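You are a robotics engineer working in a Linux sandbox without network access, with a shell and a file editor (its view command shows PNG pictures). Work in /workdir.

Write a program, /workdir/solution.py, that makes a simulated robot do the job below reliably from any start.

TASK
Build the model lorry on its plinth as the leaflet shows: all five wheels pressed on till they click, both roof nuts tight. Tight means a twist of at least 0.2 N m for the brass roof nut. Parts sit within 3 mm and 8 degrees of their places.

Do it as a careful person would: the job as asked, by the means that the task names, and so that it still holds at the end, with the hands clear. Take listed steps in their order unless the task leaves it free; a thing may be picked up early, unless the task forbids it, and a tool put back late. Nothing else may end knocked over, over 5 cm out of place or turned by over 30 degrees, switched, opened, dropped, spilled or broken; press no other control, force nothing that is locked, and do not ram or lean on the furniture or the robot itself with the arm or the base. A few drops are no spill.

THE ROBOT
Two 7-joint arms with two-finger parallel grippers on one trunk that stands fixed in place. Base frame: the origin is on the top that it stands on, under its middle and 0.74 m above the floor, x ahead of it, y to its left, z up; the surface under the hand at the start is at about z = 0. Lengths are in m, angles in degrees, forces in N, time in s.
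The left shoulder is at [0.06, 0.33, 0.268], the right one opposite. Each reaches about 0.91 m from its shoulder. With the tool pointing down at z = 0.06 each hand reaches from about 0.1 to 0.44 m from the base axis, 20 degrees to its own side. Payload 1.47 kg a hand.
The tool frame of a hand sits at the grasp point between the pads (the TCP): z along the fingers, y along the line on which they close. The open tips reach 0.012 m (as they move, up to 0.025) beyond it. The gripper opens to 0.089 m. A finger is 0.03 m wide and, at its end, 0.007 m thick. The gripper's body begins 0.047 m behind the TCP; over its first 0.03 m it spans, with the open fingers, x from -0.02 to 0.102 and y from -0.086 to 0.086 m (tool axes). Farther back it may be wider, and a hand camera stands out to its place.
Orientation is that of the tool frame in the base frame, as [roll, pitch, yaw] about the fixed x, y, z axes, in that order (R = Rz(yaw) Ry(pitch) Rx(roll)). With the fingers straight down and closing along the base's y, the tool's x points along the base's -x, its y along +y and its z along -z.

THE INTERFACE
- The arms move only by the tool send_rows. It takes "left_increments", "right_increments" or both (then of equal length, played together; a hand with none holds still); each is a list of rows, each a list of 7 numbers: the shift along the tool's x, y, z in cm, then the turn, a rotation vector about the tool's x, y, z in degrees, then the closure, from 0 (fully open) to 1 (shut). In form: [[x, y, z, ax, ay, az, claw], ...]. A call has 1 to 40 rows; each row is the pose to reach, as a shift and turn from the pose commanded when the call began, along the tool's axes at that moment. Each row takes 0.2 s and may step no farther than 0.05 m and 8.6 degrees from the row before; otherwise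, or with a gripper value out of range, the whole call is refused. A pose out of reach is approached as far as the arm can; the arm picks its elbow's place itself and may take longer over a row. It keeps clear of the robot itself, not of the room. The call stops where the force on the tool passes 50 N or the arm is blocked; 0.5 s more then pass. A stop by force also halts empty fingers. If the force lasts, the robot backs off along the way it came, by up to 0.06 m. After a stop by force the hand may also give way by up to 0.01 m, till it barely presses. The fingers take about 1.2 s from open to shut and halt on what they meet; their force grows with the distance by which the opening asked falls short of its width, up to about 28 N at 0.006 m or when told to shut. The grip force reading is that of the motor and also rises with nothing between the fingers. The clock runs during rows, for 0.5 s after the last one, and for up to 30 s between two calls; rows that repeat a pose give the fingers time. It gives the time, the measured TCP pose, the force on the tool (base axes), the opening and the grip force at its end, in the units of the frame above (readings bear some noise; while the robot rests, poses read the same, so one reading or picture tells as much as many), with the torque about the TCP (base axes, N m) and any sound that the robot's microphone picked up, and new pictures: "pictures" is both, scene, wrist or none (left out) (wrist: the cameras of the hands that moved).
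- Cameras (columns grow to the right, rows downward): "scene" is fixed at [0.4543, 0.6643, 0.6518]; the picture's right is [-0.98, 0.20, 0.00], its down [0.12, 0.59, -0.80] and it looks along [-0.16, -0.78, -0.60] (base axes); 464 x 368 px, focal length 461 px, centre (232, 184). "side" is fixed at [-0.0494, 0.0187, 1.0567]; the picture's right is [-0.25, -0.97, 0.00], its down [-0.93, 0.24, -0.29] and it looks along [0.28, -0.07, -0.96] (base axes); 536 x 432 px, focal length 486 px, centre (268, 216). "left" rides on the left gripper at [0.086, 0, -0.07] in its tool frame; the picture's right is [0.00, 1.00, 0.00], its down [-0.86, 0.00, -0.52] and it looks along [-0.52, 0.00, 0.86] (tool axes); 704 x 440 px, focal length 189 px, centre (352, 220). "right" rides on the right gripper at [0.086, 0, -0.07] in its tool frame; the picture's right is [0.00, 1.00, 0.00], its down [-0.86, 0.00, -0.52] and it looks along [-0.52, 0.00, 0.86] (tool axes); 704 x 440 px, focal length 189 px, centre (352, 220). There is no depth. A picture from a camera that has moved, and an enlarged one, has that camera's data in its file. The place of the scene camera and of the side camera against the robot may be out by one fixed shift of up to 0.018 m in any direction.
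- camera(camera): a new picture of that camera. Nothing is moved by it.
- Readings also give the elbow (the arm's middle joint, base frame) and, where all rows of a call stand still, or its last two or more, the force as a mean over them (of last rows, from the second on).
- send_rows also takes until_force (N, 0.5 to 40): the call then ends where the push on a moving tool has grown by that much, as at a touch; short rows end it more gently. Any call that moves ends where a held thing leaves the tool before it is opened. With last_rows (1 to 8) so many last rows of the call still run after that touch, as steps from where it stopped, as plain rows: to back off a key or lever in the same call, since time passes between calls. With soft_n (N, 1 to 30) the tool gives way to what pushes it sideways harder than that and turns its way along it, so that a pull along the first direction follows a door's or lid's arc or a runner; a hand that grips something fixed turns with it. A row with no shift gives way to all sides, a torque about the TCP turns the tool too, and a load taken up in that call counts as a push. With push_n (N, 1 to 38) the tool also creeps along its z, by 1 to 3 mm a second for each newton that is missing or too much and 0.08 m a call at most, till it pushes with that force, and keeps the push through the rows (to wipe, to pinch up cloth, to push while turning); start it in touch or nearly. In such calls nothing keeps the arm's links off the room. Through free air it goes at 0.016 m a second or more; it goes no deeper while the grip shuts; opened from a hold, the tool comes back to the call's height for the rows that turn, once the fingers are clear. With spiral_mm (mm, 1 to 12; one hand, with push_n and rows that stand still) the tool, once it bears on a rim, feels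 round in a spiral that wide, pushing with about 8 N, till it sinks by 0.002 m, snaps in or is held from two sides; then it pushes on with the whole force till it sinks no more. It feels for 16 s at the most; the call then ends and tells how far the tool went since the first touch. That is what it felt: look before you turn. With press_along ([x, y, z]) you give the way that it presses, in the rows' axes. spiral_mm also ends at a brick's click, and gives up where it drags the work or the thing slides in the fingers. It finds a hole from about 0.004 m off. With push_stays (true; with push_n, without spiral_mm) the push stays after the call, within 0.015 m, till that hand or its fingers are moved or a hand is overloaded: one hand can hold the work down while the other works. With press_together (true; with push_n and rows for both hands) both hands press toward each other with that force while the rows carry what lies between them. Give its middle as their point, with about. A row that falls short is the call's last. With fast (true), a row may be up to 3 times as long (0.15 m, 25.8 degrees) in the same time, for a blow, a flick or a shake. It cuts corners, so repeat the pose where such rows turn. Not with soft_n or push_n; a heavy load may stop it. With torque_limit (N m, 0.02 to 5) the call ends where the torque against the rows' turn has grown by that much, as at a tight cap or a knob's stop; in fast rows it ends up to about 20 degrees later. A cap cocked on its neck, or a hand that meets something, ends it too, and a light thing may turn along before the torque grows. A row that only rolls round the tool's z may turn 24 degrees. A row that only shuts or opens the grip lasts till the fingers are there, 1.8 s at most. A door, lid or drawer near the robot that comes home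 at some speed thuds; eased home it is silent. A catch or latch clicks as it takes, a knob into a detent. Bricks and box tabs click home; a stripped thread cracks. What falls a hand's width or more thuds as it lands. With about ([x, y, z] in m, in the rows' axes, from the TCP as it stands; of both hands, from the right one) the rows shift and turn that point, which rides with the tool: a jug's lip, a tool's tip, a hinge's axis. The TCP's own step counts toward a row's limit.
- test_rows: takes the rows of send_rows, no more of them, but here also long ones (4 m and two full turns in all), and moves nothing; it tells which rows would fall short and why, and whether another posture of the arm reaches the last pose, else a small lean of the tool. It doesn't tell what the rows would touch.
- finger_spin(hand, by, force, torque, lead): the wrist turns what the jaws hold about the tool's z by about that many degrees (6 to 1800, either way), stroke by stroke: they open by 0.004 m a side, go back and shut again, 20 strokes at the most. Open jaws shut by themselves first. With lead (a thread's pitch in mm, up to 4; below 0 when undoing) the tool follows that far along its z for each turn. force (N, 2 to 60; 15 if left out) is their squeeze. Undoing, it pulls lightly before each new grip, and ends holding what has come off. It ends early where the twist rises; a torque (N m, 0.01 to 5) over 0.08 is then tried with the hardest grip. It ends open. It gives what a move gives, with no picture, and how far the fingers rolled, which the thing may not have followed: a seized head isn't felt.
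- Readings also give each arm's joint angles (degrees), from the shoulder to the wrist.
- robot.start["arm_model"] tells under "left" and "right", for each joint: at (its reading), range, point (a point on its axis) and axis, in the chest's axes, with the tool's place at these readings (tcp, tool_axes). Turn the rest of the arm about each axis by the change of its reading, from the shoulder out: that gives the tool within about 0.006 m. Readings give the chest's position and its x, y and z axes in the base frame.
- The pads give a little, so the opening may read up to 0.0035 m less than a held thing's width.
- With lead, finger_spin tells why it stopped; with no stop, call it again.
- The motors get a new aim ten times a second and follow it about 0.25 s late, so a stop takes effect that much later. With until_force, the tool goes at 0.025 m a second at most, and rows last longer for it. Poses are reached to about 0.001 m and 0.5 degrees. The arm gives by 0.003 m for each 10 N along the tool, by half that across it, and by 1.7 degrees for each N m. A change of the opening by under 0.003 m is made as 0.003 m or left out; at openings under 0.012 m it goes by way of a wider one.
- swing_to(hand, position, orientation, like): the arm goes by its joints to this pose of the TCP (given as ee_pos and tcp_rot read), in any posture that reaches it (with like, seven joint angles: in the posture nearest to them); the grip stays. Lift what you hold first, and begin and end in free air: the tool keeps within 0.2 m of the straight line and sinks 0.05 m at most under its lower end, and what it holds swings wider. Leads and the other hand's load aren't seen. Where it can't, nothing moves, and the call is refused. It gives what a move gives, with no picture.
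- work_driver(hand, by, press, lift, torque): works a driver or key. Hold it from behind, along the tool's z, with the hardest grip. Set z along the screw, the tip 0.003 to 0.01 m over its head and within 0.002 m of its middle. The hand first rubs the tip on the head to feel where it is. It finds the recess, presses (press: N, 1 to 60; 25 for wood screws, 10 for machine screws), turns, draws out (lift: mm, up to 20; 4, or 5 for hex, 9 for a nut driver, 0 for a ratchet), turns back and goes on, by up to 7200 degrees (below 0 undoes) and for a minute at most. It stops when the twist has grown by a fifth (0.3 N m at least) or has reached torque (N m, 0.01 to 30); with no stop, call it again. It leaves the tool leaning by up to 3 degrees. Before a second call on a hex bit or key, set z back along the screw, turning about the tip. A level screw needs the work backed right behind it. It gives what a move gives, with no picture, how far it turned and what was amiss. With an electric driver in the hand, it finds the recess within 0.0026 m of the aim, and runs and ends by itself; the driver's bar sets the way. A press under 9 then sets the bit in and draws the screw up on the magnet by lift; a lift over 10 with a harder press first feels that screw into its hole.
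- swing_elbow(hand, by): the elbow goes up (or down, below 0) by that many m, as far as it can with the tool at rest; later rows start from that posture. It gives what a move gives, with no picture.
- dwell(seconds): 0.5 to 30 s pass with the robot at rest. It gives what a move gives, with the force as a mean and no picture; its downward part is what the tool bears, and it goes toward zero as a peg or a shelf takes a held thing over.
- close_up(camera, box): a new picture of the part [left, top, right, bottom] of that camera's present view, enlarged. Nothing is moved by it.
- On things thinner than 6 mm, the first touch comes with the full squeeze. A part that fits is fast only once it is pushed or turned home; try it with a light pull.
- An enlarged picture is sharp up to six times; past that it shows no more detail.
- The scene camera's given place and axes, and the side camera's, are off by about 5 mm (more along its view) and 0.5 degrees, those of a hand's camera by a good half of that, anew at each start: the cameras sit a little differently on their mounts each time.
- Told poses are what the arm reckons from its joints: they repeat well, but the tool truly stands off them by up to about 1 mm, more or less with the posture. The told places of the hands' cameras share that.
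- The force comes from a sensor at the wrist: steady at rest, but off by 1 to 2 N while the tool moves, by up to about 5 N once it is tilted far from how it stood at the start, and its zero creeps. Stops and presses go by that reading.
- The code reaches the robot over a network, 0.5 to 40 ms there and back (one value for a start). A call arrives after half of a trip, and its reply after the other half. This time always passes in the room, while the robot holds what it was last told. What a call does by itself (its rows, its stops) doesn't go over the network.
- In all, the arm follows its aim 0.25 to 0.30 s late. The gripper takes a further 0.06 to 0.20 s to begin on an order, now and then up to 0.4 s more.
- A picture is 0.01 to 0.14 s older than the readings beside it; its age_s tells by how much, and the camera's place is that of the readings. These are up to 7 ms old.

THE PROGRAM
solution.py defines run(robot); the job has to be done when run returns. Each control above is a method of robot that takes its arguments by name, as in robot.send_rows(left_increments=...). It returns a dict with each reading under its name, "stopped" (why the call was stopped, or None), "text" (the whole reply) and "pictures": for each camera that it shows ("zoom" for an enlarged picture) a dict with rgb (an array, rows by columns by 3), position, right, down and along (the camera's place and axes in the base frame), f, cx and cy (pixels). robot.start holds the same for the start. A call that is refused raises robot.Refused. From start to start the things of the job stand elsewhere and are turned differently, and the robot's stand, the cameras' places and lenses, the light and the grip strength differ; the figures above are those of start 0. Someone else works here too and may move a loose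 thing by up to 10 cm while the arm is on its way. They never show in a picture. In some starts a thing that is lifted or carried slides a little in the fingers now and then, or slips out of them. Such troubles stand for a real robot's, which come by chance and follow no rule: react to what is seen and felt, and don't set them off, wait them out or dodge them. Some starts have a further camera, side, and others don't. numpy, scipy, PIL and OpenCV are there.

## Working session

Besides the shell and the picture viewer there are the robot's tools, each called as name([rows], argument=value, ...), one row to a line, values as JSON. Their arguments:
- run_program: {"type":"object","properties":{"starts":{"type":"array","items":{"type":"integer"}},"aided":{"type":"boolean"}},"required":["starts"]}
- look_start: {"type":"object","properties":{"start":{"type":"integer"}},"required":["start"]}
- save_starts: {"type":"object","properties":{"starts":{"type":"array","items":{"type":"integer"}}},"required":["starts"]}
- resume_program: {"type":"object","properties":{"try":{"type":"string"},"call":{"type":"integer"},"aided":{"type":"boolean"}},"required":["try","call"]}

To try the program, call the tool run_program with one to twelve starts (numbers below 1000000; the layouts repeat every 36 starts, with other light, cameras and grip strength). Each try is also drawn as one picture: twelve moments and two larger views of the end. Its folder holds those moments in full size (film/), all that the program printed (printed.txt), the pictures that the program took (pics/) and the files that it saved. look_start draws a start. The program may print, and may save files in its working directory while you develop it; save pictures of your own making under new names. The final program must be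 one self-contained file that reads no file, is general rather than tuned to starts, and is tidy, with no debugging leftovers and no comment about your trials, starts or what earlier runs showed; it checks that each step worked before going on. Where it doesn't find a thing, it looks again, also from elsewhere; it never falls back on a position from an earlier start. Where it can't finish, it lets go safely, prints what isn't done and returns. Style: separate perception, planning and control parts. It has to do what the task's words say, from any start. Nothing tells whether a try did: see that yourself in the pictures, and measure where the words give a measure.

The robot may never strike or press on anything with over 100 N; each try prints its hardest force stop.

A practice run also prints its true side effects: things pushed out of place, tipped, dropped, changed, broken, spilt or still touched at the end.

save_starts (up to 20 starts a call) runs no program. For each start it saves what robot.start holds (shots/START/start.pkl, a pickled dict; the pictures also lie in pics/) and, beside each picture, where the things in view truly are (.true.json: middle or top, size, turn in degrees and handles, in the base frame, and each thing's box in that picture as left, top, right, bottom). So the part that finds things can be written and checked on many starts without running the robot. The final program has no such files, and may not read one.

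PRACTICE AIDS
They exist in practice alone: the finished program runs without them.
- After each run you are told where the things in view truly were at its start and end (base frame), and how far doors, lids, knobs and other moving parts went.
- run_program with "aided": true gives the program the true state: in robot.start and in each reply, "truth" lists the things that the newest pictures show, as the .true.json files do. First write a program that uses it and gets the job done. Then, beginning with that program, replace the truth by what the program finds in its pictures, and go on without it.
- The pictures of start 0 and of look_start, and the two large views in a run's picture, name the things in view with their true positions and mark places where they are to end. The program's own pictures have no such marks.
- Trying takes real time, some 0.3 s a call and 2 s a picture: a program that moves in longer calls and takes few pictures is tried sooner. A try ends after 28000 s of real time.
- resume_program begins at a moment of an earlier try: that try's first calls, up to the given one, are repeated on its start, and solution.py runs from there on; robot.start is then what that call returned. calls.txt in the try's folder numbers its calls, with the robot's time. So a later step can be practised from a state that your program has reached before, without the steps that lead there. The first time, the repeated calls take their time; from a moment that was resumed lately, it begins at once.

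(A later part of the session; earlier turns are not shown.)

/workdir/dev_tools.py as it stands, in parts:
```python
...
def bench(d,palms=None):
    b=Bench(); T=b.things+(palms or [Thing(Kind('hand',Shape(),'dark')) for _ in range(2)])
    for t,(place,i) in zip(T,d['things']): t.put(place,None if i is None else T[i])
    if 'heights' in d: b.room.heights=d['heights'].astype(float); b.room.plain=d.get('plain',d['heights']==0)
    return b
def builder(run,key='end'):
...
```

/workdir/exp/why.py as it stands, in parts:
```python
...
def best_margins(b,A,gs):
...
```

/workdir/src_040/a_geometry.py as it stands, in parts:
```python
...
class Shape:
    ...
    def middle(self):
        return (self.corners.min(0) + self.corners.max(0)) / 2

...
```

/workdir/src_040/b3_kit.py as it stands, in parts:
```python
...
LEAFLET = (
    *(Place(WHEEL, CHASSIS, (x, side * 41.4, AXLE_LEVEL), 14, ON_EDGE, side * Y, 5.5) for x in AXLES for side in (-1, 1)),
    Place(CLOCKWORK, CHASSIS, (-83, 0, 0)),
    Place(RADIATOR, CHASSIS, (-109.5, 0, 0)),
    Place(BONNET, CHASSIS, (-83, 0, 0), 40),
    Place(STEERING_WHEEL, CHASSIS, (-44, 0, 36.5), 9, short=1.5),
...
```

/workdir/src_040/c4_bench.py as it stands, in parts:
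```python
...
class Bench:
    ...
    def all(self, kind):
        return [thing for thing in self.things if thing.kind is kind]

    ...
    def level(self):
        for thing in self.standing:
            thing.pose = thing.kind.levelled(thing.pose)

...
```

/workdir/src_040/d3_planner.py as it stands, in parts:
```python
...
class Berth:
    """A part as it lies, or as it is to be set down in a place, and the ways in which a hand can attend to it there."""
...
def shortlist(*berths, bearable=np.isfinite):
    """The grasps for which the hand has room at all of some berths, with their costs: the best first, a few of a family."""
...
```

```bash
cd /workdir; export OMP_NUM_THREADS=1; cat > exp/w313.py <<'E'
from lab import *
import dev_tools as D
from exp.why import *
b=D.builder('040_start313'); b.bench.level()
step=LEAFLET[4]; part=b.bench.all(step.kind)[0]
why(b,part,step)
A=Berth(b.reach,part); gs=[g for _,g in itertools.islice(shortlist(A),4)]
best_margins(b,A,gs)
for t in b.bench.standing: print(t.kind.name,t.middle.round(3))
E
timeout 500 python -m exp.w313; cat exp/vroom.py; timeout 100 python -m exp.vroom 040_start313; cat src/c3_room.py
```

```text
part at [0.6294 0.1747 0.0177] from feet [0.6532 0.5902 0.7609] place [0.3161 0.0702 0.056 ]
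start
  0.04 flaw 0.04 w 34 [ 0.  0. -1.] [0. 0. 3.] | - - - - - -
  0.05 flaw 0.05 w 34 [ 0.  0. -1.] [0. 0. 4.] | - - - - - -
  0.21 flaw 0.06 w 34 [ 0.26  0.   -0.97] [4. 0. 6.] | - - - - - -
  0.22 flaw 0.07 w 34 [ 0.26  0.   -0.97] [4. 0. 8.] | - - - - - -
  0.24 flaw 0.24 w 34 [ 0.  0. -1.] [0. 0. 3.] | - - - - - -
  0.25 flaw 0.25 w 34 [ 0.  0. -1.] [0. 0. 4.] | - - - - - -
  0.41 flaw 0.26 w 34 [ 0.   -0.26 -0.97] [ 0. -4.  6.] | - - - - - -
  0.42 flaw 0.27 w 34 [ 0.   -0.26 -0.97] [ 0. -4.  8.] | - - - - - -
goal
  0.06 flaw 0.06 w 34 [ 0.  0. -1.] [0. 0. 8.] | l:0.0 r:0.0 lf:0.3 - - rf:0.3
  0.09 flaw 0.09 w 34 [ 0.  0. -1.] [ 0.  0. 11.] | l:0.0 r:0.0 lf:0.3 - - rf:0.3
  0.25 flaw 0.10 w 34 [ 0.26  0.   -0.97] [-3.  0.  8.] | l15:0.2 r15:0.2 l15f:0.4 - - r15f:0.6
  0.26 flaw 0.11 w 34 [ 0.26  0.   -0.97] [-3.  0. 11.] | l15:0.2 r15:0.2 l15f:0.4 - - r15f:0.6
  0.49 flaw 0.12 w 34 [ 0.5   0.   -0.87] [-2.  0. 12.] | l30:0.5 r30:0.5 l30f:1.5 - - -
  0.49 flaw 0.12 w 34 [-0.5   0.   -0.87] [-2.  0. 14.] | l30:0.5 r30:0.5 l30f:1.4 - - -
  0.49 flaw 0.12 w 34 [-0.5   0.   -0.87] [-0.  0. 14.] | l30:0.5 r30:0.5 l30f:1.4 - - -
  0.50 flaw 0.13 w 34 [ 0.5   0.   -0.87] [ 0.  0. 15.] | l30:0.5 r30:0.5 l30f:1.4 - - -
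both
  0.06 flaw 0.06 w 34 [ 0.  0. -1.] [0. 0. 8.] | - - - - - - | l:0.0 r:0.0 lf:0.3 - - rf:0.3
  0.09 flaw 0.09 w 34 [ 0.  0. -1.] [ 0.  0. 11.] | - - - - - - | l:0.0 r:0.0 lf:0.3 - - rf:0.3
  0.40 flaw 0.10 w 34 [ 0.26  0.   -0.97] [-3.  0.  8.] | - - - - - - | l15:0.2 r15:0.2 l15f:0.4 - - r15f:0.6
  0.41 flaw 0.11 w 34 [ 0.26  0.   -0.97] [-3.  0. 11.] | - - - - - - | l15:0.2 r15:0.2 l15f:0.4 - - r15f:0.6
  0.85 flaw 0.12 w 34 [ 0.5   0.   -0.87] [-2.  0. 12.] | - - - - - - | l30:0.5 r30:0.5 l30f:1.5 - - -
  0.86 flaw 0.12 w 34 [-0.5   0.   -0.87] [-2.  0. 14.] | - - - - - - | l30:0.5 r30:0.5 l30f:1.4 - - -
  0.86 flaw 0.12 w 34 [-0.5   0.   -0.87] [-0.  0. 14.] | - - - - - - | l30:0.5 r30:0.5 l30f:1.4 - - -
  0.87 flaw 0.13 w 34 [ 0.5   0.   -0.87] [ 0.  0. 15.] | - - - - - - | l30:0.5 r30:0.5 l30f:1.4 - - -
grasp [ 0.  0. -1.] [ 1. -0.  0.] 2
    left 0 0 ret 0.0 at 3 joint 9 room/own/other [-23. 338. 252.] [np.int64(13), np.int64(8)] [-15.  24.   0.  88.   0.  68. 166.]
    left 0 1 ret 0.0 at 3 joint -3 room/own/other [-23. 340. 222.] [np.int64(13), np.int64(8)] [-46.  29.  40.  87. -20.  70. 178.]
    left 0 2 ret 0.0 at 3 joint 21 room/own/other [-23. 340. 277.] [np.int64(13), np.int64(8)] [ 16.  29. -40.  87.  20.  70. 154.]
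grasp [ 0.  0. -1.] [ 1. -0.  0.] 2
    left 0 0 ret 0.0 at 3 joint 9 room/own/other [-23. 338. 252.] [np.int64(13), np.int64(8)] [-15.  24.   0.  88.   0.  68. 166.]
    left 0 1 ret 0.0 at 3 joint -3 room/own/other [-23. 340. 222.] [np.int64(13), np.int64(8)] [-46.  29.  40.  87. -20.  70. 178.]
    left 0 2 ret 0.0 at 3 joint 21 room/own/other [-23. 340. 277.] [np.int64(13), np.int64(8)] [ 16.  29. -40.  87.  20.  70. 154.]
grasp [ 0.26  0.   -0.97] [ 0.97 -0.    0.26] 2
    left 0 0 ret 0.0 at 3 joint 73 room/own/other [-31. 280. 242.] [np.int64(21), np.int64(8)] [-16.  14.   0. 108.   6.  45. -19.]
    left 0 1 ret 0.0 at 3 joint 74 room/own/other [-31. 280. 203.] [np.int64(21), np.int64(8)] [-53.  17.  40. 107. -10.  45.  -8.]
    left 0 2 ret 0.0 at 0 joint 71 room/own/other [-31. 274. 291.] [np.int64(21), np.int64(8)] [ 22.  40. -40. 110.  55.  32. -53.]
    left 1 0 ret 0.0 at 2 joint 1 room/own/other [-31. 380. 239.] [np.int64(21), np.int64(20)] [-28.  49.  24.  60. 163. -60. 174.]
    left -1 0 ret 0.0 at 0 joint 12 room/own/other [-31. 371. 260.] [np.int64(21), np.int64(20)] [ -13.   54.  -10.   68. -163.  -45.  153.]
grasp [ 0.26  0.   -0.97] [ 0.97 -0.    0.26] 2
    left 0 0 ret 0.0 at 3 joint 73 room/own/other [-31. 280. 242.] [np.int64(21), np.int64(8)] [-16.  14.   0. 108.   6.  45. -19.]
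    left 0 1 ret 0.0 at 3 joint 74 room/own/other [-31. 280. 203.] [np.int64(21), np.int64(8)] [-53.  17.  40. 107. -10.  45.  -8.]
    left 0 2 ret 0.0 at 0 joint 70 room/own/other [-31. 274. 290.] [np.int64(21), np.int64(8)] [ 22.  40. -40. 111.  55.  32. -53.]
    left 1 0 ret 0.0 at 1 joint 0 room/own/other [-31. 372. 239.] [np.int64(21), np.int64(20)] [-28.  51.  22.  66. 163. -51. 175.]
    left -1 0 ret 0.0 at 0 joint 12 room/own/other [-31. 371. 260.] [np.int64(21), np.int64(20)] [ -13.   54.  -10.   68. -163.  -45.  153.]
chassis [0.233 0.074 0.066]
wheel rack [0.247 0.276 0.006]
board rack [ 0.196 -0.243  0.008]
clockwork unit [0.629 0.175 0.018]
radiator [0.49  0.358 0.021]
bonnet [0.411 0.059 0.016]
steering wheel [ 0.4   -0.111  0.005]
seat [0.503 0.219 0.02 ]
load bed [ 0.283 -0.409  0.025]
roof [ 0.307 -0.062  0.005]
nut [ 0.161 -0.062  0.007]
nut [ 0.351 -0.208  0.007]
"""vroom.py run:key .. : the room maps"""
from lab import *
import dev_tools as D
ims=[]
for a in sys.argv[1:]:
    run,key=(a+':end').split(':')[:2]; d=D.states(run)[int(key) if key.isdigit() else key]; b=D.bench(d)
    h=b.room.heights; top=b.room.top(); im=cv2.applyColorMap((h/0.28*255).astype(np.uint8),cv2.COLORMAP_JET); im[~top]//=3
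    S=4; im=cv2.resize(im,None,fx=S,fy=S,interpolation=cv2.INTER_NEAREST)
    for s,w in b.drawn():
        p=(carry(w,s.corners)-Room.CORNER)[:,1::-1]/Room.CELL*S+S/2; cv2.polylines(im,[cv2.convexHull(p.astype(np.int32))],True,(255,255,255),1)
    for x,y in((.06,.33),(.06,-.33),(0,0)): cv2.circle(im,(int((y+1.25)/Room.CELL*S),int((x+.45)/Room.CELL*S)),4*S,(0,0,0),2)
    im=im[::-1,::-1][20*S:95*S,30*S:165*S].copy(); cv2.putText(im,a,(3,14),0,.5,(255,255,255)); ims.append(im)
tile(ims,3)


class Room:
    """What stands round the kit, as a map of heights that every glimpse of bare table cuts down.

    The plain cells are those that not even a thin lead crosses.
    """

    CELL = 0.0125
    CORNER = np.array([-0.45, -1.25, 0.0])
    CELLS = (120, 184, 72)
    TALLEST = 0.28

    def __init__(self):
        self.spots = self.CORNER + np.moveaxis(np.indices(self.CELLS[:2] + (1,)), 0, -1)[:, :, 0] * self.CELL
        self.heights = np.full(self.CELLS[:2], self.TALLEST)
        self.plain = np.zeros(self.CELLS[:2], bool)
        self.field = None

    def carve(self, view, free):
        """Lower the map under every ray that ends on one of the free pixels."""
        def ends_on(mask, level):
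            points = self.spots + level * Z
            seen = cv2.remap(mask.astype(np.uint8), view.project(points).astype(np.float32), None, cv2.INTER_NEAREST)
            return (seen > 0) & (unit(points - view.camera[:3, 3])[..., 2] < -0.4)

        self.plain |= ends_on(ndimage.binary_erosion(free, iterations=4), 0)
        for level in np.arange(0, self.TALLEST, self.CELL):
            self.heights[ends_on(free, level) & (self.heights > level)] = level

    def clear(self, points, margin):
        """Take off the map a thing that is known better, given points all over it."""
        outline = cv2.convexHull(np.rint((points - self.CORNER)[:, 1::-1] / self.CELL).astype(np.int32))
        footprint = cv2.fillConvexPoly(np.zeros(self.CELLS[:2], np.uint8), outline, 1)
        near = ndimage.distance_transform_edt(footprint == 0) * self.CELL <= margin
        self.heights[near], self.plain[near] = 0, True

    def was_bare(self, point, eye):
        """Whether the last of the way from an eye down to a point has been seen with nothing on it but the kit."""
        way = point + np.linspace(0, 0.06, 8)[:, None] * unit(eye - point)
        cells = np.clip(np.rint((way - self.CORNER)[:, :2] / self.CELL), 0, np.subtract(self.CELLS[:2], 1))
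        return (self.heights[tuple(cells.astype(int).T)] <= way[:, 2] - point[2]).all()

    def top(self):
        """The table top's cells, and those behind it where the robot stands; beyond them are the walls."""
        labels, _ = ndimage.label(ndimage.binary_opening(self.heights == 0, np.ones((3, 3))))
        sizes = np.bincount(labels.ravel())
        cells = np.argwhere((labels > 0) & (sizes[labels] > 60))
        cells = np.vstack([cells, cells * [0, 1]])[:, ::-1].astype(np.int32)
        return cv2.fillConvexPoly(np.zeros(self.CELLS[:2], np.uint8), cv2.convexHull(cells), 1) > 0

    def settle(self):
        """Work out how far each place is from the room.

        Where the robot stands there is nothing but the robot. Rays pass under the corners of things that lean back,
        so each thing is taken to keep its height out to its sides.
        """
        robot = np.linalg.norm(self.spots[:, :, None] - FEET, axis=-1).min(-1) < 0.1
        heights = np.minimum(self.heights, ndimage.grey_dilation(ndimage.grey_opening(self.heights, 2), 3))
        heights = np.where(robot | (self.spots[..., 0] < 0.03) | ~self.top(), 0, heights)
        for _ in range(9):
            heights = ndimage.grey_dilation(heights, (1, 3)) * (heights > 0)
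        solid = np.arange(self.CELLS[2]) * self.CELL < np.where(self.top(), heights, np.inf)[..., None] - 1e-6
        self.field = (ndimage.distance_transform_edt(~solid) - 1) * self.CELL

    def open_spots(self, radius):
        """Spots before the robot with the table top seen for so far round them, and room for a hand above."""
        inside = ndimage.distance_transform_edt(self.plain & self.top()) * self.CELL
        roomy = (inside > radius) & (self.clearance(self.spots + 0.1 * Z) > 0.11) & (self.spots[..., 0] > 0.1 + radius)
        return self.spots[roomy]

    def crest(self, point, within):
        """The nearest spot, if any is so near to a point, that is mapped as tall only because it was not seen."""
        spots = self.spots[(self.heights == self.TALLEST) & (self.clearance(self.spots + 0.1 * Z) < 0) & self.top()]
        distances = np.linalg.norm((spots - point)[:, :2], axis=1)
        return spots[distances.argmin()] if distances.min(initial=np.inf) < within else None

    def clearance(self, points):
        if self.field is None:
            return np.full(points.shape[:-1], 1.0)
        cells = np.moveaxis((points - self.CORNER) / self.CELL, -1, 0)
        return ndimage.map_coordinates(self.field, cells, order=1, mode="nearest")
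```

View /workdir/runs/040_start313/film.png

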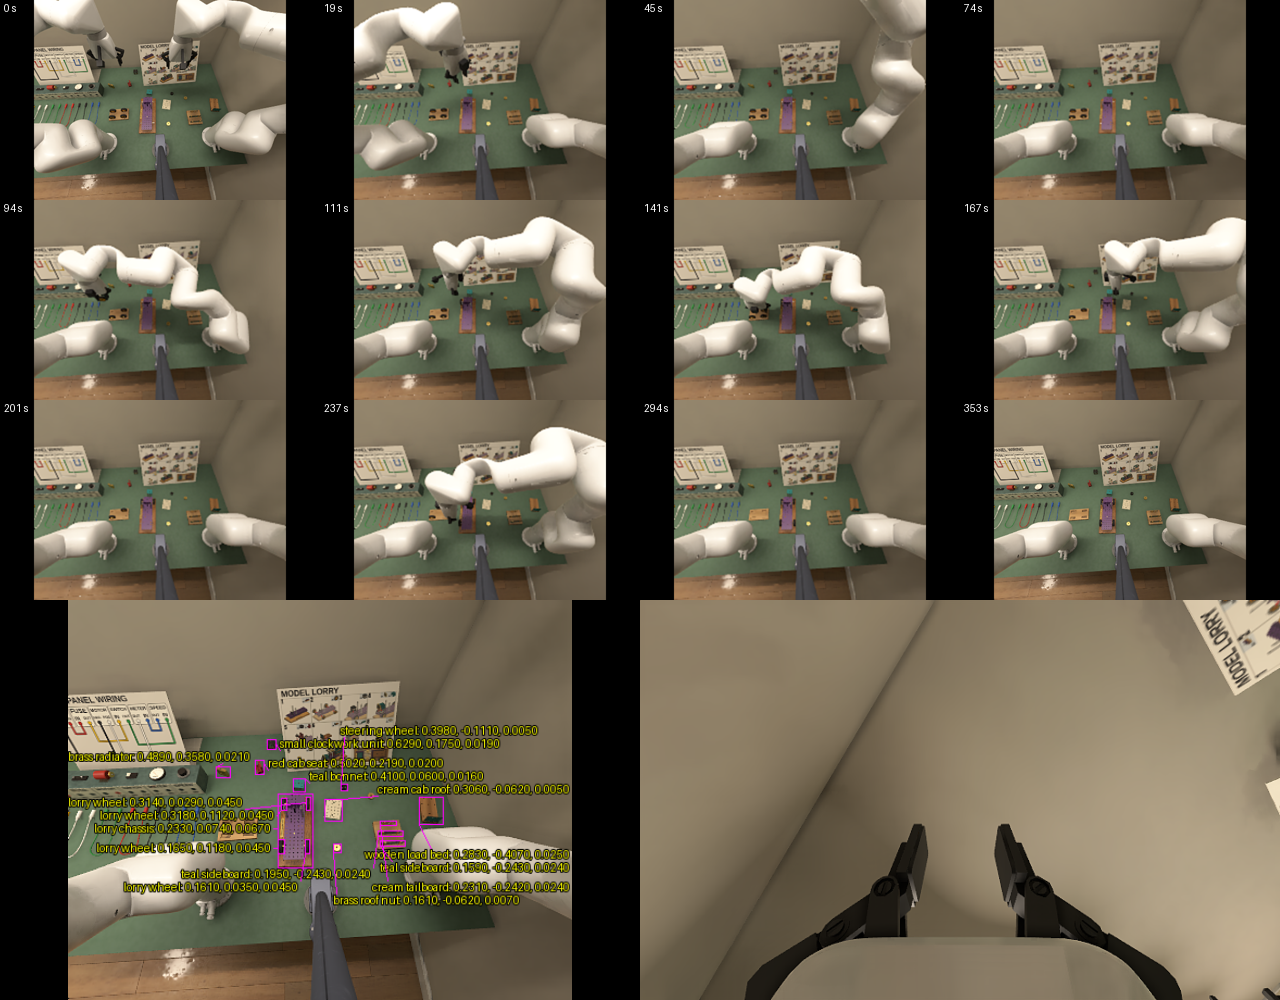

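```bash
cd /workdir; export OMP_NUM_THREADS=1; cat src/f1_scout.py src/b2_robot.py; cat lab.py | head -60; ls v | head -30; head -40 runs/040_start313/log.txt | cut -c1-200
```

```text
# ======================================================================================
# The job
# ======================================================================================

def frame(thing, margin=8 * MM):
    """Points that a picture has to take in to show a thing."""
    corners = carry(thing.pose, thing.kind.shape.corners)
    return np.vstack([corners + offset for offset in cuboid((0, 0, 0), margin)])


class Scout:
    """Finds the things, at the start and whenever one is not where it was."""

    FIRST_LOOKS = ((0.3, 0.08), (0.3, -0.33))
    MORE_LOOKS = ((0.5, -0.15), (0.25, -0.55), (0.5, -0.5), (0.16, -0.05), (0.5, 0.2), *FIRST_LOOKS)

    def __init__(self, bench, reach, pilot):
        self.bench = bench
        self.reach = reach
        self.pilot = pilot
        self.vantages = []
        self.searches = 0

    def survey(self):
        """Map the room from above, and go on looking until the whole kit is found."""
        for spot in self.FIRST_LOOKS:
            for stand in list(itertools.islice(self.reach.lookouts(np.r_[spot, 0]), 3)):
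                self.look_from(stand)
        self.bench.room.settle()
        self.search()
        self.look_behind(self.bench.standing)

    def search(self, needed=()):
        """Look for what is newly lost, and anew for kinds that are needed: where it was last seen, then all over."""
        sought = [thing for thing in self.bench.lost if not thing.sought or thing.kind in needed]
        last_seen = [thing.last_seen[:2, 3] for thing in sought if thing.last_seen is not None]
        aside = turn(Z, 2.4 * self.searches) @ X * (0.07 if self.searches else 0)
        self.searches += bool(sought)
        for spot in (*last_seen, *self.MORE_LOOKS) if sought else ():
            for stand in list(itertools.islice(self.reach.lookouts(np.r_[spot, 0] + aside), 3)):
                if any(thing.mounting is None for thing in sought):
                    self.look_from(stand)
                    self.bench.room.settle()
        for thing in sought:
            thing.sought = True
        self.look_behind([thing for thing in sought if thing in self.bench.standing])

    def look_behind(self, things):
        """Look from above things that stand near something tall, then from beyond that: it may leave the hand room."""
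        for thing, distances in itertools.product(things, ([0], [0.26, 0.2, 0.14])):
            crest = self.bench.room.crest(thing.middle, thing.kind.shape.radius + 0.075)
            if crest is not None:
                outward = unit((crest - thing.middle) * [1, 1, 0])
                spots = [thing.middle * [1, 1, 0] + distance * outward for distance in distances]
                if all(np.linalg.norm(spots[0] - other) > 0.08 for other in self.vantages):
                    self.vantages.append(spots[0])
                    any(map(self.look_from, itertools.islice(self.reach.vantages(spots, outward), 3)))
                    self.bench.room.settle()

    def look_from(self, stand):
        """Scan the table from a stand. Tells whether the hand got there."""
        try:
            self.pilot.travel(stand)
        except Setback:
            return False
        self.scan(stand.arm)
        return True

    def scan(self, arm):
        if not arm.calibrated and not arm.held:
            arm.calibrate()
        view = arm.look()
        self.bench.forget_moved(view)
        closer = []
        for points in self.bench.strangers(view):
            done = any(each.focal > 3 * view.focal and each.inside(each.project(points)).all() for each in closer)
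            if self.bench.lost and not done and not self.bench.explains(view, points.mean(0)):
                closer.append(arm.look_at(points))
                self.bench.identify(closer[-1])
        for thing in self.bench.lost:
            self.try_haunts(arm, view, thing)
        for part in self.bench.fallen:
            for points in self.bench.signs(view, part.kind):
                if part.mounting is None:
                    self.bench.rummage(arm.look_at(np.vstack([points, points.mean(0) + 2 * (points - points.mean(0))])), part)
        self.bench.map_room(view)

    def try_haunts(self, arm, view, thing):
        """See whether a lost thing is in or on another one after all, where it makes no patch of its own."""
        for mounting, bearer in thing.haunts:
            if bearer is None or bearer in self.bench.placed:
                thing.put(mounting, bearer)
                vacant = all(np.linalg.norm(other.middle - thing.middle) > 5 * MM for other in self.bench.all(thing.kind)
                             if other in self.bench.placed and other is not thing)
                if vacant and view.inside(view.project(thing.middle), 60):
                    if self.bench.measure(arm.look_at(frame(thing)), thing, ASKEW if bearer else LOOSE, needed=0.48):
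                        return
                thing.put(None)

    def glance(self, arm):
        """Make sure, before the hand goes down, that nothing round it has been moved."""
        if moved := self.bench.forget_moved(arm.look()):
            raise Upset(f"the {moved[0].kind.name} has been moved")

    def inspect(self, arm, part, spread):
        """Take a close look at a part that has to be there, and at what it rests on."""
        view = arm.look_at(frame(part, (25 if part.bearer else 8) * MM))
        if part.bearer:
            self.bench.measure(view, part.root, LOOSE)
        if part.stray and self.bench.reconsider(view, part):
            raise Upset(f"the {part.kind.name} lies another way than it seemed")
        flat = not part.bearer and part.kind.levelled(part.pose) is not part.pose
        self.check(view, part, LOOSE if flat else spread)

    def check(self, view, thing, spread):
        """Measure a thing that has to be there."""
        if not self.bench.measure(view, thing, spread):
            thing.mark()
            thing.lose()
            raise Setback(f"the {thing.kind.name} is not where it was")


# ======================================================================================
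# The robot's build
# ======================================================================================

FULL_OPENING = 88.7 * MM
PAD = 15 * MM
PAD_LENGTH = 38 * MM
FEET = np.array([(0, 0, 0), (0.06, 0.33, 0), (0.06, -0.33, 0)])
CAMERA = pose((0.086, 0, -0.07), turn(Y, -31.15 * DEG) @ turn(Z, 90 * DEG))

# The corners that come lowest where the hand leans: those of the camera and of the back of the gripper.
HAND_CORNERS = MM * np.array([(108, 0, -62), (108, 0, -100), (-55, 0, -78)])

# Balls (x, y, z, radius) that cover the hand, in its own frame, and the pole between the arms.
HAND_BALLS = MM * np.array([
    (0, 0, 0, 30), (0, -38, -25, 22), (0, 38, -25, 22), (0, -58, -65, 22), (0, 58, -65, 22), (4, -22, -80, 38),
    (4, 22, -80, 38), (-35, 0, -100, 28), (0, 0, -125, 50), (0, 0, -180, 45), (0, 0, -240, 48), (88, 0, -80, 27)])
POLE_BALLS = MM * np.array([(0, 0, 0, 55), (0, 0, 55, 35), (-55, 0, 100, 45), (5, 0, 100, 45)]
                           + [(-0.235 * rise, 0, 100 + rise, 35) for rise in range(50, 900, 50)])


def tip_reach(opening):
    """How far the fingertips stand beyond the TCP: they swing on links."""
    return np.sqrt(0.055**2 - (opening / 2 - 0.0089) ** 2) - 0.030


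@lru_cache(maxsize=None)
def draw_hand(opening, with_camera=False):
    half, tip = opening / 2 / MM, tip_reach(opening) / MM
    shape = Shape()
    for side in (-1, 1):
        shape.solid((-15, 15), (side * half, side * (half + 7)), (tip - 38, tip))
        shape.solid((-8, 8), (side * half, side * (half + 14)), (tip - 40, tip - 8))
        shape.solid((-13.5, 13.5), (side * half, side * (half + 19)), (tip - 52, tip - 38))
        shape.solid((-9, 9), (0, side * (54 + 0.72 * half)), (-90, tip - 62))
        shape.solid((-9, 9), (side * half, side * (half + 40)), (tip - 66, tip - 46))
    shape.solid((-22, 30), (-52, 52), (-150, -47))
    shape.solid((-55, 38), (-38, 38), (-200, -78))
    if with_camera:
        shape.solid((68, 108), (-17, 17), (-100, -62))
    return shape


def draw_finger_edges(opening):
    """The edges of the fingers that the hand's own camera sees sharply."""
    half, tip = opening / 2 / MM, tip_reach(opening) / MM
    shape = Shape(0.5)
    for side in (-1, 1):
        shape.line((-10, side * half, tip - 1), (10, side * half, tip - 1))
        shape.line((-14.5, side * half, tip - 5), (-14.5, side * half, tip - 28))
        shape.line((16.15, side * (half + 6.83), tip - 2.5), (16.15, side * (half + 6.83), tip - 11))
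        shape.line((16.15, side * (half + 3), tip - 2.45), (16.15, side * (half + 6), tip - 2.45))
        shape.line((7.95, side * (half + 13.92), tip - 12), (7.95, side * (half + 13.92), tip - 22))
    return shape
"""offline helpers on top of the built solution"""
import sys,glob,json,pickle,time,re,os,importlib
sys.path.insert(0,'/workdir')
import numpy as np, cv2
from solution import *
from off import tile, truth
np.set_printoptions(precision=4,suppress=True,linewidth=170)
def load(f,opening=FULL_OPENING):
    j=json.load(open(f[:-3]+'json')); im=cv2.imread(f)[...,::-1].copy()
    cam=pose(j['position'],straighten(np.transpose([j['right'],j['down'],j['along']])))
    v=View(im,cam,j['f'],(j['cx']-.5,j['cy']-.5),(draw_hand(opening),cam@inverse(CAMERA))); v.name=f.split('/')[-1][:-4]; return v
def files(run,pat='*'):
    return sorted([f for f in glob.glob(f'/workdir/runs/{run}/pics/{pat}.png') if not re.search('scene|side',f.split('/')[-1])],key=lambda f:int(f.split('/')[-1].split('_')[0]))
def bgr(v): return v.rgb[...,::-1].copy()
def overlay(im,v,shape,T,col=(0,255,255)):
    for p in v.edges(shape,T)[1]: im[int(round(p[1])),int(round(p[0]))]=col
    return im
def start(i): return pickle.load(open(f'/workdir/shots/{i%36}/start.pkl','rb'))
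def records(run):
    fh=open(glob.glob(f'/workdir/runs/{run}/**/views.pkl',recursive=True)[0],'rb'); L=[]
    while fh.peek(1):
        x=pickle.load(fh); L+=x if isinstance(x,list) else [x]
    return L
def views(run,want=lambda d:True):
    """generator; the pictures are matched by their sums"""
    cache=f'/tmp/sums_{run}.pkl'
    if not os.path.exists(cache): pickle.dump({int(cv2.imread(f)[::7,::7].sum()):f for f in files(run)},open(cache,'wb'))
    ims=pickle.load(open(cache,'rb'))
    for d in records(run):
        if d['sum'] not in ims or not want(d): continue
        f=ims[d['sum']]; v=View(cv2.imread(f)[...,::-1].copy(),d['tool']@d['mount'],d['f'],d['centre'],(draw_hand(d['opening']),d['tool'])); v.name=f.split('/')[-1][:-4]; v.d=d; yield v
a.png
f1.txt
f2.txt
leaf.png
m.png
m1.png
m2.png
scenes0.png
scenes1.png
scenes2.png
4 mount [ 0.5 -0.4  3.4  0.   0.2  0.2] 0.9
6   identify 0.61 chassis [234.  74.  56.] [0. 0. 1.] | 0.0 wheel rack
6   identify 0.66 roof [307. -62.   0.] [0. 0. 1.] | 0.0 radiator
6   identify 0.42 nut [ 397. -110.    0.] [0. 0. 1.] | 0.4 steering wheel
6   identify 0.58 bonnet [411.  59.   0.] [0. 0. 1.] | 0.0 load bed
7   identify 0.55 nut [ 351. -208.   -0.] [0. 0. 1.] | 0.0 wheel rack
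8   identify 0.42 steering wheel [ 400. -111.    5.] [0. 0. 1.] | 0.0 clockwork unit
9   identify 0.62 wheel rack [249. 274.   0.] [0. 0. 1.] | 0.1 load bed
11   identify 0.46 seat [503. 219.   0.] [0. 0. 1.] |
11   identify 0.55 radiator [490. 358.  -0.] [0. 0. 1.] | 0.0 board rack
14   identify 0.52 clockwork unit [629. 175.   0.] [0. 0. 1.] |
15   identify 0.63 nut [161. -62.   0.] [0. 0. 1.] | 0.0 board rack
19   identify 0.6 load bed [ 283. -409.    0.] [0. 0. 1.] | 0.04 board rack
23 mount [-0.8 -3.  -2.8 -0.  -0.1 -0. ] 0.96
25   identify 0.77 board rack [ 196. -243.    0.] [0. 0. 1.] |
43 STEP 0 wheel clock 57.6 real 149
43   plan wheel [271. 313.  25.] to chassis w 43.3 tip [ 0. -8.  8.] total 0.61 right lean 0 [71 48  0 49  0 83 70] cost 0.03 ret 0.00 sweep 0
51     measure wheel rack s 0.60 m 0.000 c 0.87 [-1.8  1.3 -0.2 -0.1  0.2 -0. ] 
51     measure wheel s 0.61 m 0.000 c 0.35 [ 0.  -0.   0.  -0.   0.1  0. ] 
54     grip 43.5 (43.3) 26.9
55   put right lean 0 [ 60  11   0 106   0  63 -27] cost 0.21 ret 0.00 sweep 0
61     measure wheel s 0.75 m 0.000 c 0.35 [ 0.  -0.4 -0.5 -0.1  0.   0. ] 
61     measure chassis s 0.79 m 0.000 c 0.83 [-1.2  0.1  0.5 -0.3  0.  -0.1] 
64     measure wheel s 0.74 m 0.000 c 0.37 [-0.   0.1  0.1  0.  -0.   0. ] 
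64     measure chassis s 0.68 m 0.002 c 0.83 [-0.1  0.  -0.5  0.2  0.1  0. ] 
67     measure wheel s 0.70 m 0.000 c 0.38 [-0.   0.   0.  -0.1  0.  -0. ] 
67     measure chassis s 0.75 m 0.001 c 0.81 [ 0.2  0.1 -0.1 -0.1 -0.1  0.1] 
67     out 8.7 aside 0.4 turn 0.3 F [ 0.2  0.3 -0.4] 
69     measure wheel s 0.71 m 0.000 c 0.37 [-0.  -0.  -0.   0.  -0.  -0.1] 
69     measure chassis s 0.74 m 0.000 c 0.85 [-0.  -0.2  0.2 -0.1  0.1  0.1] 
69     out 5.5 aside 0.4 turn 0.3 F [-0.2  0.  -0.3] 
72     measure chassis s 0.70 m 0.000 c 0.80 [-0.2  0.4 -0.  -0.2 -0.   0. ] 
72     measure wheel s 0.72 m 0.000 c 0.38 [-0.1 -0.1 -0.3  0.3 -0.   0.1] 
72   released out 5.3 aside 0.7 turn 0.4
72   put right lean 21 [  64   24    0   87   -8   89 -112] cost 0.03 ret 0.00 sweep 0
79     measure chassis s 0.73 m 0.000 c 0.69 [-0.4  0.2 -0.2 -0.2 -0.1  0.1] 
83    ! send_rows None snap
84   squeezed 54.7 1 [-1.1 -3.2  0.9]
87     measure chassis s 0.77 m 0.000 c 0.70 [ 0.6  0.1  0.1  0.2  0.1 -0.1] 
87     measure wheel s 0.73 m 0.000 c 0.53 [-0.2  0.1  0.6 -0.1  0.  -0.1] 
```

View /workdir/v/m.png

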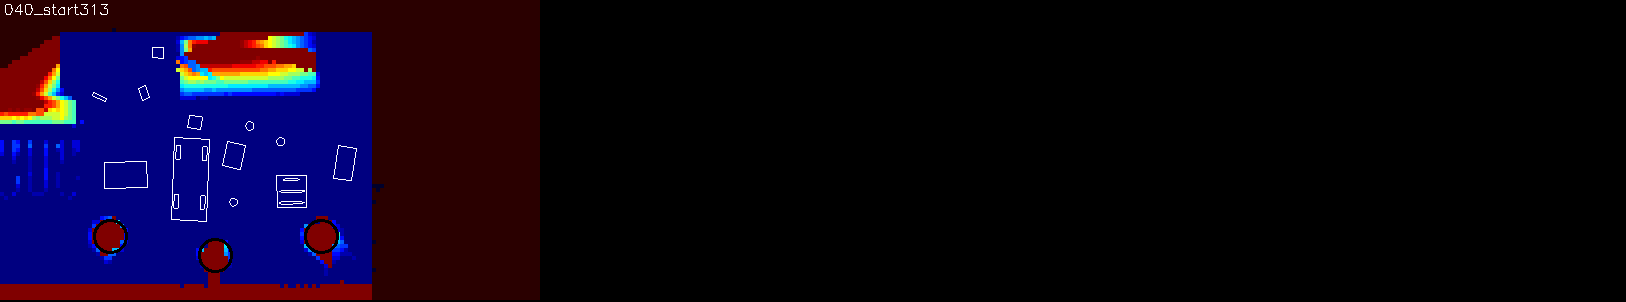

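```bash
cd /workdir; export OMP_NUM_THREADS=1; ls runs | awk -F'start' '{if ($2%36==25) print}'; cat src/b3_kit.py
```

```text
040_start313


# ======================================================================================
# The parts and the leaflet's steps
# ======================================================================================

@dataclass(eq=False)
class Grasp:
    """The tool's pose in a part's frame, the width that the fingers close on, and how poor a hold that gives.

    Grasps of one family come from the same direction.
    """
    tool: np.ndarray
    width: float
    flaw: float = 0.0
    family: tuple = ()


@dataclass(eq=False)
class Pinch:
    """A box in a part (mm) on whose faces the fingers can close along an axis, and what speaks against doing so."""
    closing: np.ndarray
    xs: tuple
    ys: tuple
    zs: tuple
    flaw: float = 0.0

    LEANS = np.arange(-60, 61, 15) * DEG
    RISES = np.array([-11, -8, -5, 1.6, 2.6, 4.5, 7.5, 11, 15, 20, 26]) * MM

    def bearings(self):
        """Each way of coming at the box: the side that is taken for its bottom, and the tool's axes."""
        across = np.roll(self.closing, 1), np.roll(self.closing, 2)
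        for side, sign, lean, flip in itertools.product(across, (-1, 1), self.LEANS, (-1, 1)):
            fingers = turn(self.closing, lean) @ (sign * side)
            yield sign * side, np.transpose([np.cross(flip * self.closing, fingers), flip * self.closing, fingers])

    def grasps(self, down, axes, shape):
        """The grasps of one bearing, with the pads' leading corners at several heights and places along the box."""
        low, high = np.transpose([self.xs, self.ys, self.zs]) * MM
        width, middle, along = (high - low) @ self.closing, (low + high) / 2, np.cross(self.closing, down)
        half = (high - low) / 2 * (1 - self.closing)
        face = middle + list(itertools.product(*(np.linspace(-size, size, round(size / MM) + 1) for size in half)))
        corner = axes @ [PAD * np.sign(np.round(axes[:, 0] @ down, 6)), 0, tip_reach(width)]
        slides = np.arange(-26, 27) * 2.5 * MM
        underneath = (shape.corners @ down).max() - middle @ down - half @ np.abs(down)
        for rise in np.unique(np.maximum(self.RISES, 1.6 * MM - underneath)):
            places = middle + (half @ np.abs(down) - rise) * down - corner + slides[:, None] * along
            x, _, z = np.moveaxis((face - places[:, None]) @ axes - tip_reach(width) * Z, -1, 0)
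            inset = np.minimum(PAD - np.abs(x), np.minimum(-z, PAD_LENGTH + z))
            shares = (inset > 0) / np.maximum((inset > 0).sum(1, keepdims=True), 1)
            patch = shares @ face
            size = np.sqrt(np.abs(shares @ (face**2).sum(1) - (patch**2).sum(1)))
            lever = np.linalg.norm((patch - shape.balance) * (1 - self.closing), axis=1)
            flaws = (0.6 * np.exp(-np.maximum(inset.max(1), 0) / (4 * MM)) + 0.5 * np.exp(-size / (3 * MM))
                     + 8 * lever + 0.5 * np.abs(slides) + self.flaw)
            for index in range(flaws.argmin() % 3, len(slides), 3):
                if inset[index].max() > 0.8 * MM:
                    yield Grasp(pose(places[index], axes), width, flaws[index], (self, *axes.round(3).ravel()))


@dataclass(eq=False)
class Kind:
    """A sort of thing.

    turns counts the turns about its z that leave it as it was, and a reversible one may be turned over as well.
    up is the direction in it that points up on the lorry, and from its plain side a camera sees too few edges.
    """
    name: str
    shape: Shape
    colours: str
    turns: int = 1
    pinches: tuple = ()
    reversible: bool = False
    up: tuple = (0, 0, 1)
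    plain_side: tuple = (0, 0, 0)

    @cached_property
    def twins(self):
        return np.array([pose(rotation=turn(Z, 2 * np.pi * index / self.turns) @ turn(X, over * np.pi))
                         for over in range(1 + self.reversible) for index in range(self.turns)])

    def nearest(self, where, other):
        """Of a pose's twins, the one that is turned least from another pose."""
        twins = where @ self.twins
        return twins[np.einsum("nij,ij->n", twins[:, :3, :3], other[:3, :3]).argmax()]

    def unlike(self, directions, others, angle):
        """Whether no twin turns some directions into any of the others."""
        turned = self.twins[:, :3, :3] @ directions
        return all(np.abs(turned - other).max((1, 2)).min() > angle for other in others)

    @cached_property
    def rests(self):
        """The ways in which it can lie on the table, the right way up first."""
        downs = []
        for down in self.shape.footings:
            if self.unlike(down[:, None], downs, 12 * DEG):
                downs.append(down[:, None])
        return sorted((self.resting(upending(down.ravel())) for down in downs), key=self.uprightness, reverse=True)

    @cached_property
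    def attitudes(self):
        """Its rests, and ways of being tilted that are spread evenly between them."""
        downs = [-rest[2, :3, None] for rest in self.rests]
        for down in unit(np.array([each for each in itertools.product(range(-4, 5), repeat=3) if any(each)])):
            if self.unlike(down[:, None], downs, 17 * DEG):
                downs.append(down[:, None])
        return [self.resting(upending(down.ravel())) for down in downs]

    @cached_property
    def tips(self):
        """Ways of standing it on an edge from which it falls the right way up."""
        def height(axis, tilt):
            return carry(self.resting(turn(axis, tilt * DEG) @ self.rests[0][:3, :3]), self.shape.balance)[2]

        return [self.resting(turn(axis, tilt * DEG) @ self.rests[0][:3, :3]) for tilt in (30, 60) for axis in (X, Y, -X, -Y)
                if np.diff([height(axis, angle) for angle in range(0, tilt + 11, 10)]).min() > 0]

    @cached_property
    def doubles(self):
        """The turns about its bulk, other than its twins, that leave it looking much the same."""
        bulk = max(self.shape.hulls, key=lambda hull: ConvexHull(hull).volume)
        middle, size = (bulk.min(0) + bulk.max(0)) / 2, np.ptp(self.shape.corners, axis=0)
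        found = [np.eye(3)]
        for over, quarter in itertools.product((0, 1), range(2 if abs(size[0] - size[1]) < 2 * MM else 1)):
            axes = turn(Z, quarter * np.pi / 2) @ turn(X, over * np.pi)
            if self.unlike(axes, found, DEG):
                found.append(axes)
        return [pose(middle, axes) @ pose(-middle) for axes in found[1:]]

    def uprightness(self, where):
        return ((where @ self.twins)[:, 2, :3] @ self.up).max()

    def resting(self, axes):
        return pose(-(self.shape.corners @ axes[2]).min() * Z, axes)

    def levelled(self, where):
        """A pose put flat on the table, if it is all but that."""
        for rest, twin in itertools.product(self.rests, self.twins):
            off = (rest @ twin)[2] - where[2]
            if np.linalg.norm(off[:3]) < 3 * DEG and abs(off[3]) < 5 * MM:
                return slid(rest @ twin, where)
        return where

    @cached_property
    def grasps(self):
        found = []
        for pinch in self.pinches:
            bearings = []
            for down, axes in pinch.bearings():
                if self.unlike(np.c_[down, axes], bearings, DEG):
                    bearings.append(np.c_[down, axes])
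                    found += pinch.grasps(down, axes, self.shape)
        return [replace(grasp, flaw=grasp.flaw + 0.4 * max(grasp.tool[:3, 0] @ self.plain_side, 0)) for grasp in found]


CHASSIS = Kind("chassis", draw_chassis(), "purple yellow", 1, (Pinch(Y, (-60, 60), (-31.75, 31.75), (-17, 0)),))
WHEEL_RACK = Kind("wheel rack", draw_rack(66, 40, 12), "yellow", 2, (Pinch(Y, (-60, 60), (-40, 40), (0, 12)),))
BOARD_RACK = Kind("board rack", draw_rack(46, 49.7, 16), "yellow")
WHEEL = Kind("wheel", draw_wheel(), "dark", 24, reversible=True, up=(0, 1, 0), pinches=(
    Pinch(X, (-21.65, 21.65), (0, 0), (-6, 6)), Pinch(Z, (-13, 13), (-13, 13), (-6.5, 6.5), 0.9)))
CLOCKWORK = Kind("clockwork unit", draw_clockwork(), "dark", 2, (
    Pinch(Y, (-16, 16), (-16.9, 16.9), (0, 24)), Pinch(X, (-16.9, 16.9), (-16, 16), (0, 24), 0.2)))
RADIATOR = Kind("radiator", draw_radiator(), "yellow pale", 2, (
    Pinch(Y, (-4.6, 4.6), (-22, 22), (0, 37)), Pinch(X, (-5.45, 5.45), (-21, 21), (0, 37), 0.2)))
BONNET = Kind("bonnet", draw_bonnet(), "teal", 2, (
    Pinch(Y, (-19.5, 19.5), (-20, 20), (0, 31)), Pinch(X, (-19.5, 19.5), (-20, 20), (29.5, 31), 0.3)))
STEERING_WHEEL = Kind("steering wheel", draw_steering_wheel(), "dark", 24, reversible=True, pinches=(
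    Pinch(X, (-13, 13), (0, 0), (-4.5, 4.5)), Pinch(Z, (-8, 8), (-8, 8), (-4.5, 4.5), 0.3)))
SEAT = Kind("seat", draw_seat(), "red", 1, plain_side=(1, 0, 0), pinches=(
    Pinch(Y, (-11, 11), (-19, 19), (0, 15)), Pinch(Y, (6, 11), (-19, 19), (0, 39)),
    Pinch(X, (5.1, 12), (-18, 18), (17, 39), 0.3), Pinch(X, (-12, 12), (-18, 18), (0, 15), 0.3),
    Pinch(Z, (-11, 3), (-18, 18), (0, 16), 0.3)))
BED = Kind("load bed", draw_bed(), "yellow teal", 1, (
    Pinch(Y, (-50, 50), (-28.45, 28.45), (0, 11.9)), Pinch(X, (-50.1, -48.5), (-25, 25), (13, 50), 0.5),
    Pinch(Z, (-44, 50), (-28, 28), (0, 11.9), 0.3)))
TAILBOARD = Kind("tailboard", draw_board(4), "pale yellow", 2, (
    Pinch(Y, (-12.7, 12.7), (-3.3, 3.3), (0, 23.6)), Pinch(X, (-25.4, 25.4), (-0.75, 0.75), (0, 25), 0.5)))
SIDEBOARD = Kind("sideboard", draw_board(6), "teal yellow", 2, (
    Pinch(Y, (-21, 21), (-0.75, 0.75), (0, 25)), Pinch(X, (-38.1, 38.1), (-0.75, 0.75), (0, 25), 0.5)))
ROOF = Kind("roof", draw_roof(), "pale yellow", 2, (
    Pinch(Y, (-38, 38), (-28, 28), (0, 10)), Pinch(X, (-38.1, 38.1), (-28, 28), (8.5, 10), 0.3)))
NUT = Kind("nut", draw_nut(), "yellow pale", 24, (
    Pinch(X, (-12.1, 12.1), (0, 0), (3, 13)), Pinch(Z, (-4, 4), (-4, 4), (0, 13), 0.3)))
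BASES = (CHASSIS, WHEEL_RACK, BOARD_RACK)
KIT = (*BASES, CLOCKWORK, RADIATOR, BONNET, STEERING_WHEEL, SEAT, BED, ROOF, NUT, NUT)


@dataclass(eq=False)
class Place:
    """Where a kind of part goes on the kind that bears it, or on the table.

    It goes in along a way; it meets its pins at entry, and is let go while still short of home (mm).
    """
    kind: Kind
    bearer: Kind | None
    spot: tuple
    entry: float = 10.0
    axes: np.ndarray = field(default_factory=lambda: np.eye(3))
    way: np.ndarray = field(default_factory=lambda: Z)
    short: float = 0.0

    def pose(self, out=0.0):
        return pose(np.multiply(self.spot, MM) + out * self.way, self.axes)

    @property
    def threaded(self):
        return self.kind is NUT and self.bearer is CHASSIS

    @property
    def rough(self):
        """Whether the part is left to find its own rest on the table."""
        return self.short and not self.bearer


ON_EDGE = turn(X, 90 * DEG)
CROSSWISE = turn(Z, 90 * DEG)
SLOTS = (
    *(Place(WHEEL, WHEEL_RACK, (x, y, 25.5), 9, ON_EDGE) for x in (-38, 38) for y in (-23, 23)),
    *(Place(SIDEBOARD, BOARD_RACK, (0, y, 16)) for y in (-36, 0)),
    Place(TAILBOARD, BOARD_RACK, (0, 36, 16)),
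)
LEAFLET = (
    *(Place(WHEEL, CHASSIS, (x, side * 41.4, AXLE_LEVEL), 14, ON_EDGE, side * Y, 5.5) for x in AXLES for side in (-1, 1)),
    Place(CLOCKWORK, CHASSIS, (-83, 0, 0)),
    Place(RADIATOR, CHASSIS, (-109.5, 0, 0)),
    Place(BONNET, CHASSIS, (-83, 0, 0), 40),
    Place(STEERING_WHEEL, CHASSIS, (-44, 0, 36.5), 9, short=1.5),
    Place(SEAT, CHASSIS, (-8.1, 0, 0)),
    Place(BED, CHASSIS, (63.5, 0, 0)),
    Place(TAILBOARD, BED, (44, 0, 11.9), axes=CROSSWISE),
    *(Place(SIDEBOARD, BED, (-6, side * 23, 11.9)) for side in (-1, 1)),
    Place(ROOF, CHASSIS, (-27, 0, 58), 11, CROSSWISE),
    *(Place(NUT, CHASSIS, (x, y, 68), 9, short=6) for x, y in PILLARS),
)


class Thing:
    """One thing of the kit.

    Its mounting is its pose on what bears it, or in the base frame; None while it is lost.
    Its anchor is the mounting that it was put in, before any picture had a say.
    Its haunts are mountings and bearers at which it is worth looking for it then.
    """

    def __init__(self, kind):
        self.kind = kind
        self.mounting = self.anchor = None
        self.bearer = None
        self.load = []
        self.last_seen = None
        self.haunts = []
        self.sought = False

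    def put(self, mounting, bearer=None):
        if self.bearer:
            self.bearer.load.remove(self)
        if bearer:
            bearer.load.append(self)
        self.mounting, self.anchor, self.bearer = mounting, mounting, bearer

    def hand_to(self, bearer):
        """Let another thing, or the table, bear it where it is."""
        self.put(inverse(bearer.pose) @ self.pose if bearer else self.pose, bearer)

    def lose(self):
        self.last_seen, self.sought = self.pose, False
        self.put(None)

    def mark(self):
        self.haunts = [(self.mounting, self.bearer)]

    @property
    def stray(self):
        """Whether it is a part that has been lost once and is not in or on anything that holds it."""
        return self.last_seen is not None and not self.bearer and self.kind not in BASES

    @property
    def root(self):
        return self.bearer.root if self.bearer else self

    @property
    def family(self):
        return [self] + [member for thing in self.load for member in thing.family]

    @property
    def pose(self):
        return self.bearer.pose @ self.mounting if self.bearer else self.mounting

    @pose.setter
    def pose(self, where):
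        self.mounting = inverse(self.bearer.pose) @ where if self.bearer else where

    @property
    def middle(self):
        return carry(self.pose, self.kind.shape.middle)

    @property
    def corners(self):
        return carry(self.pose, self.whole.corners)

    @property
    def whole(self):
        """Its shape with all that it bears."""
        borne = [(thing.whole, thing.mounting) for thing in self.load]
        return Group([(self.kind.shape, np.eye(4)), *borne]) if borne else self.kind.shape
```

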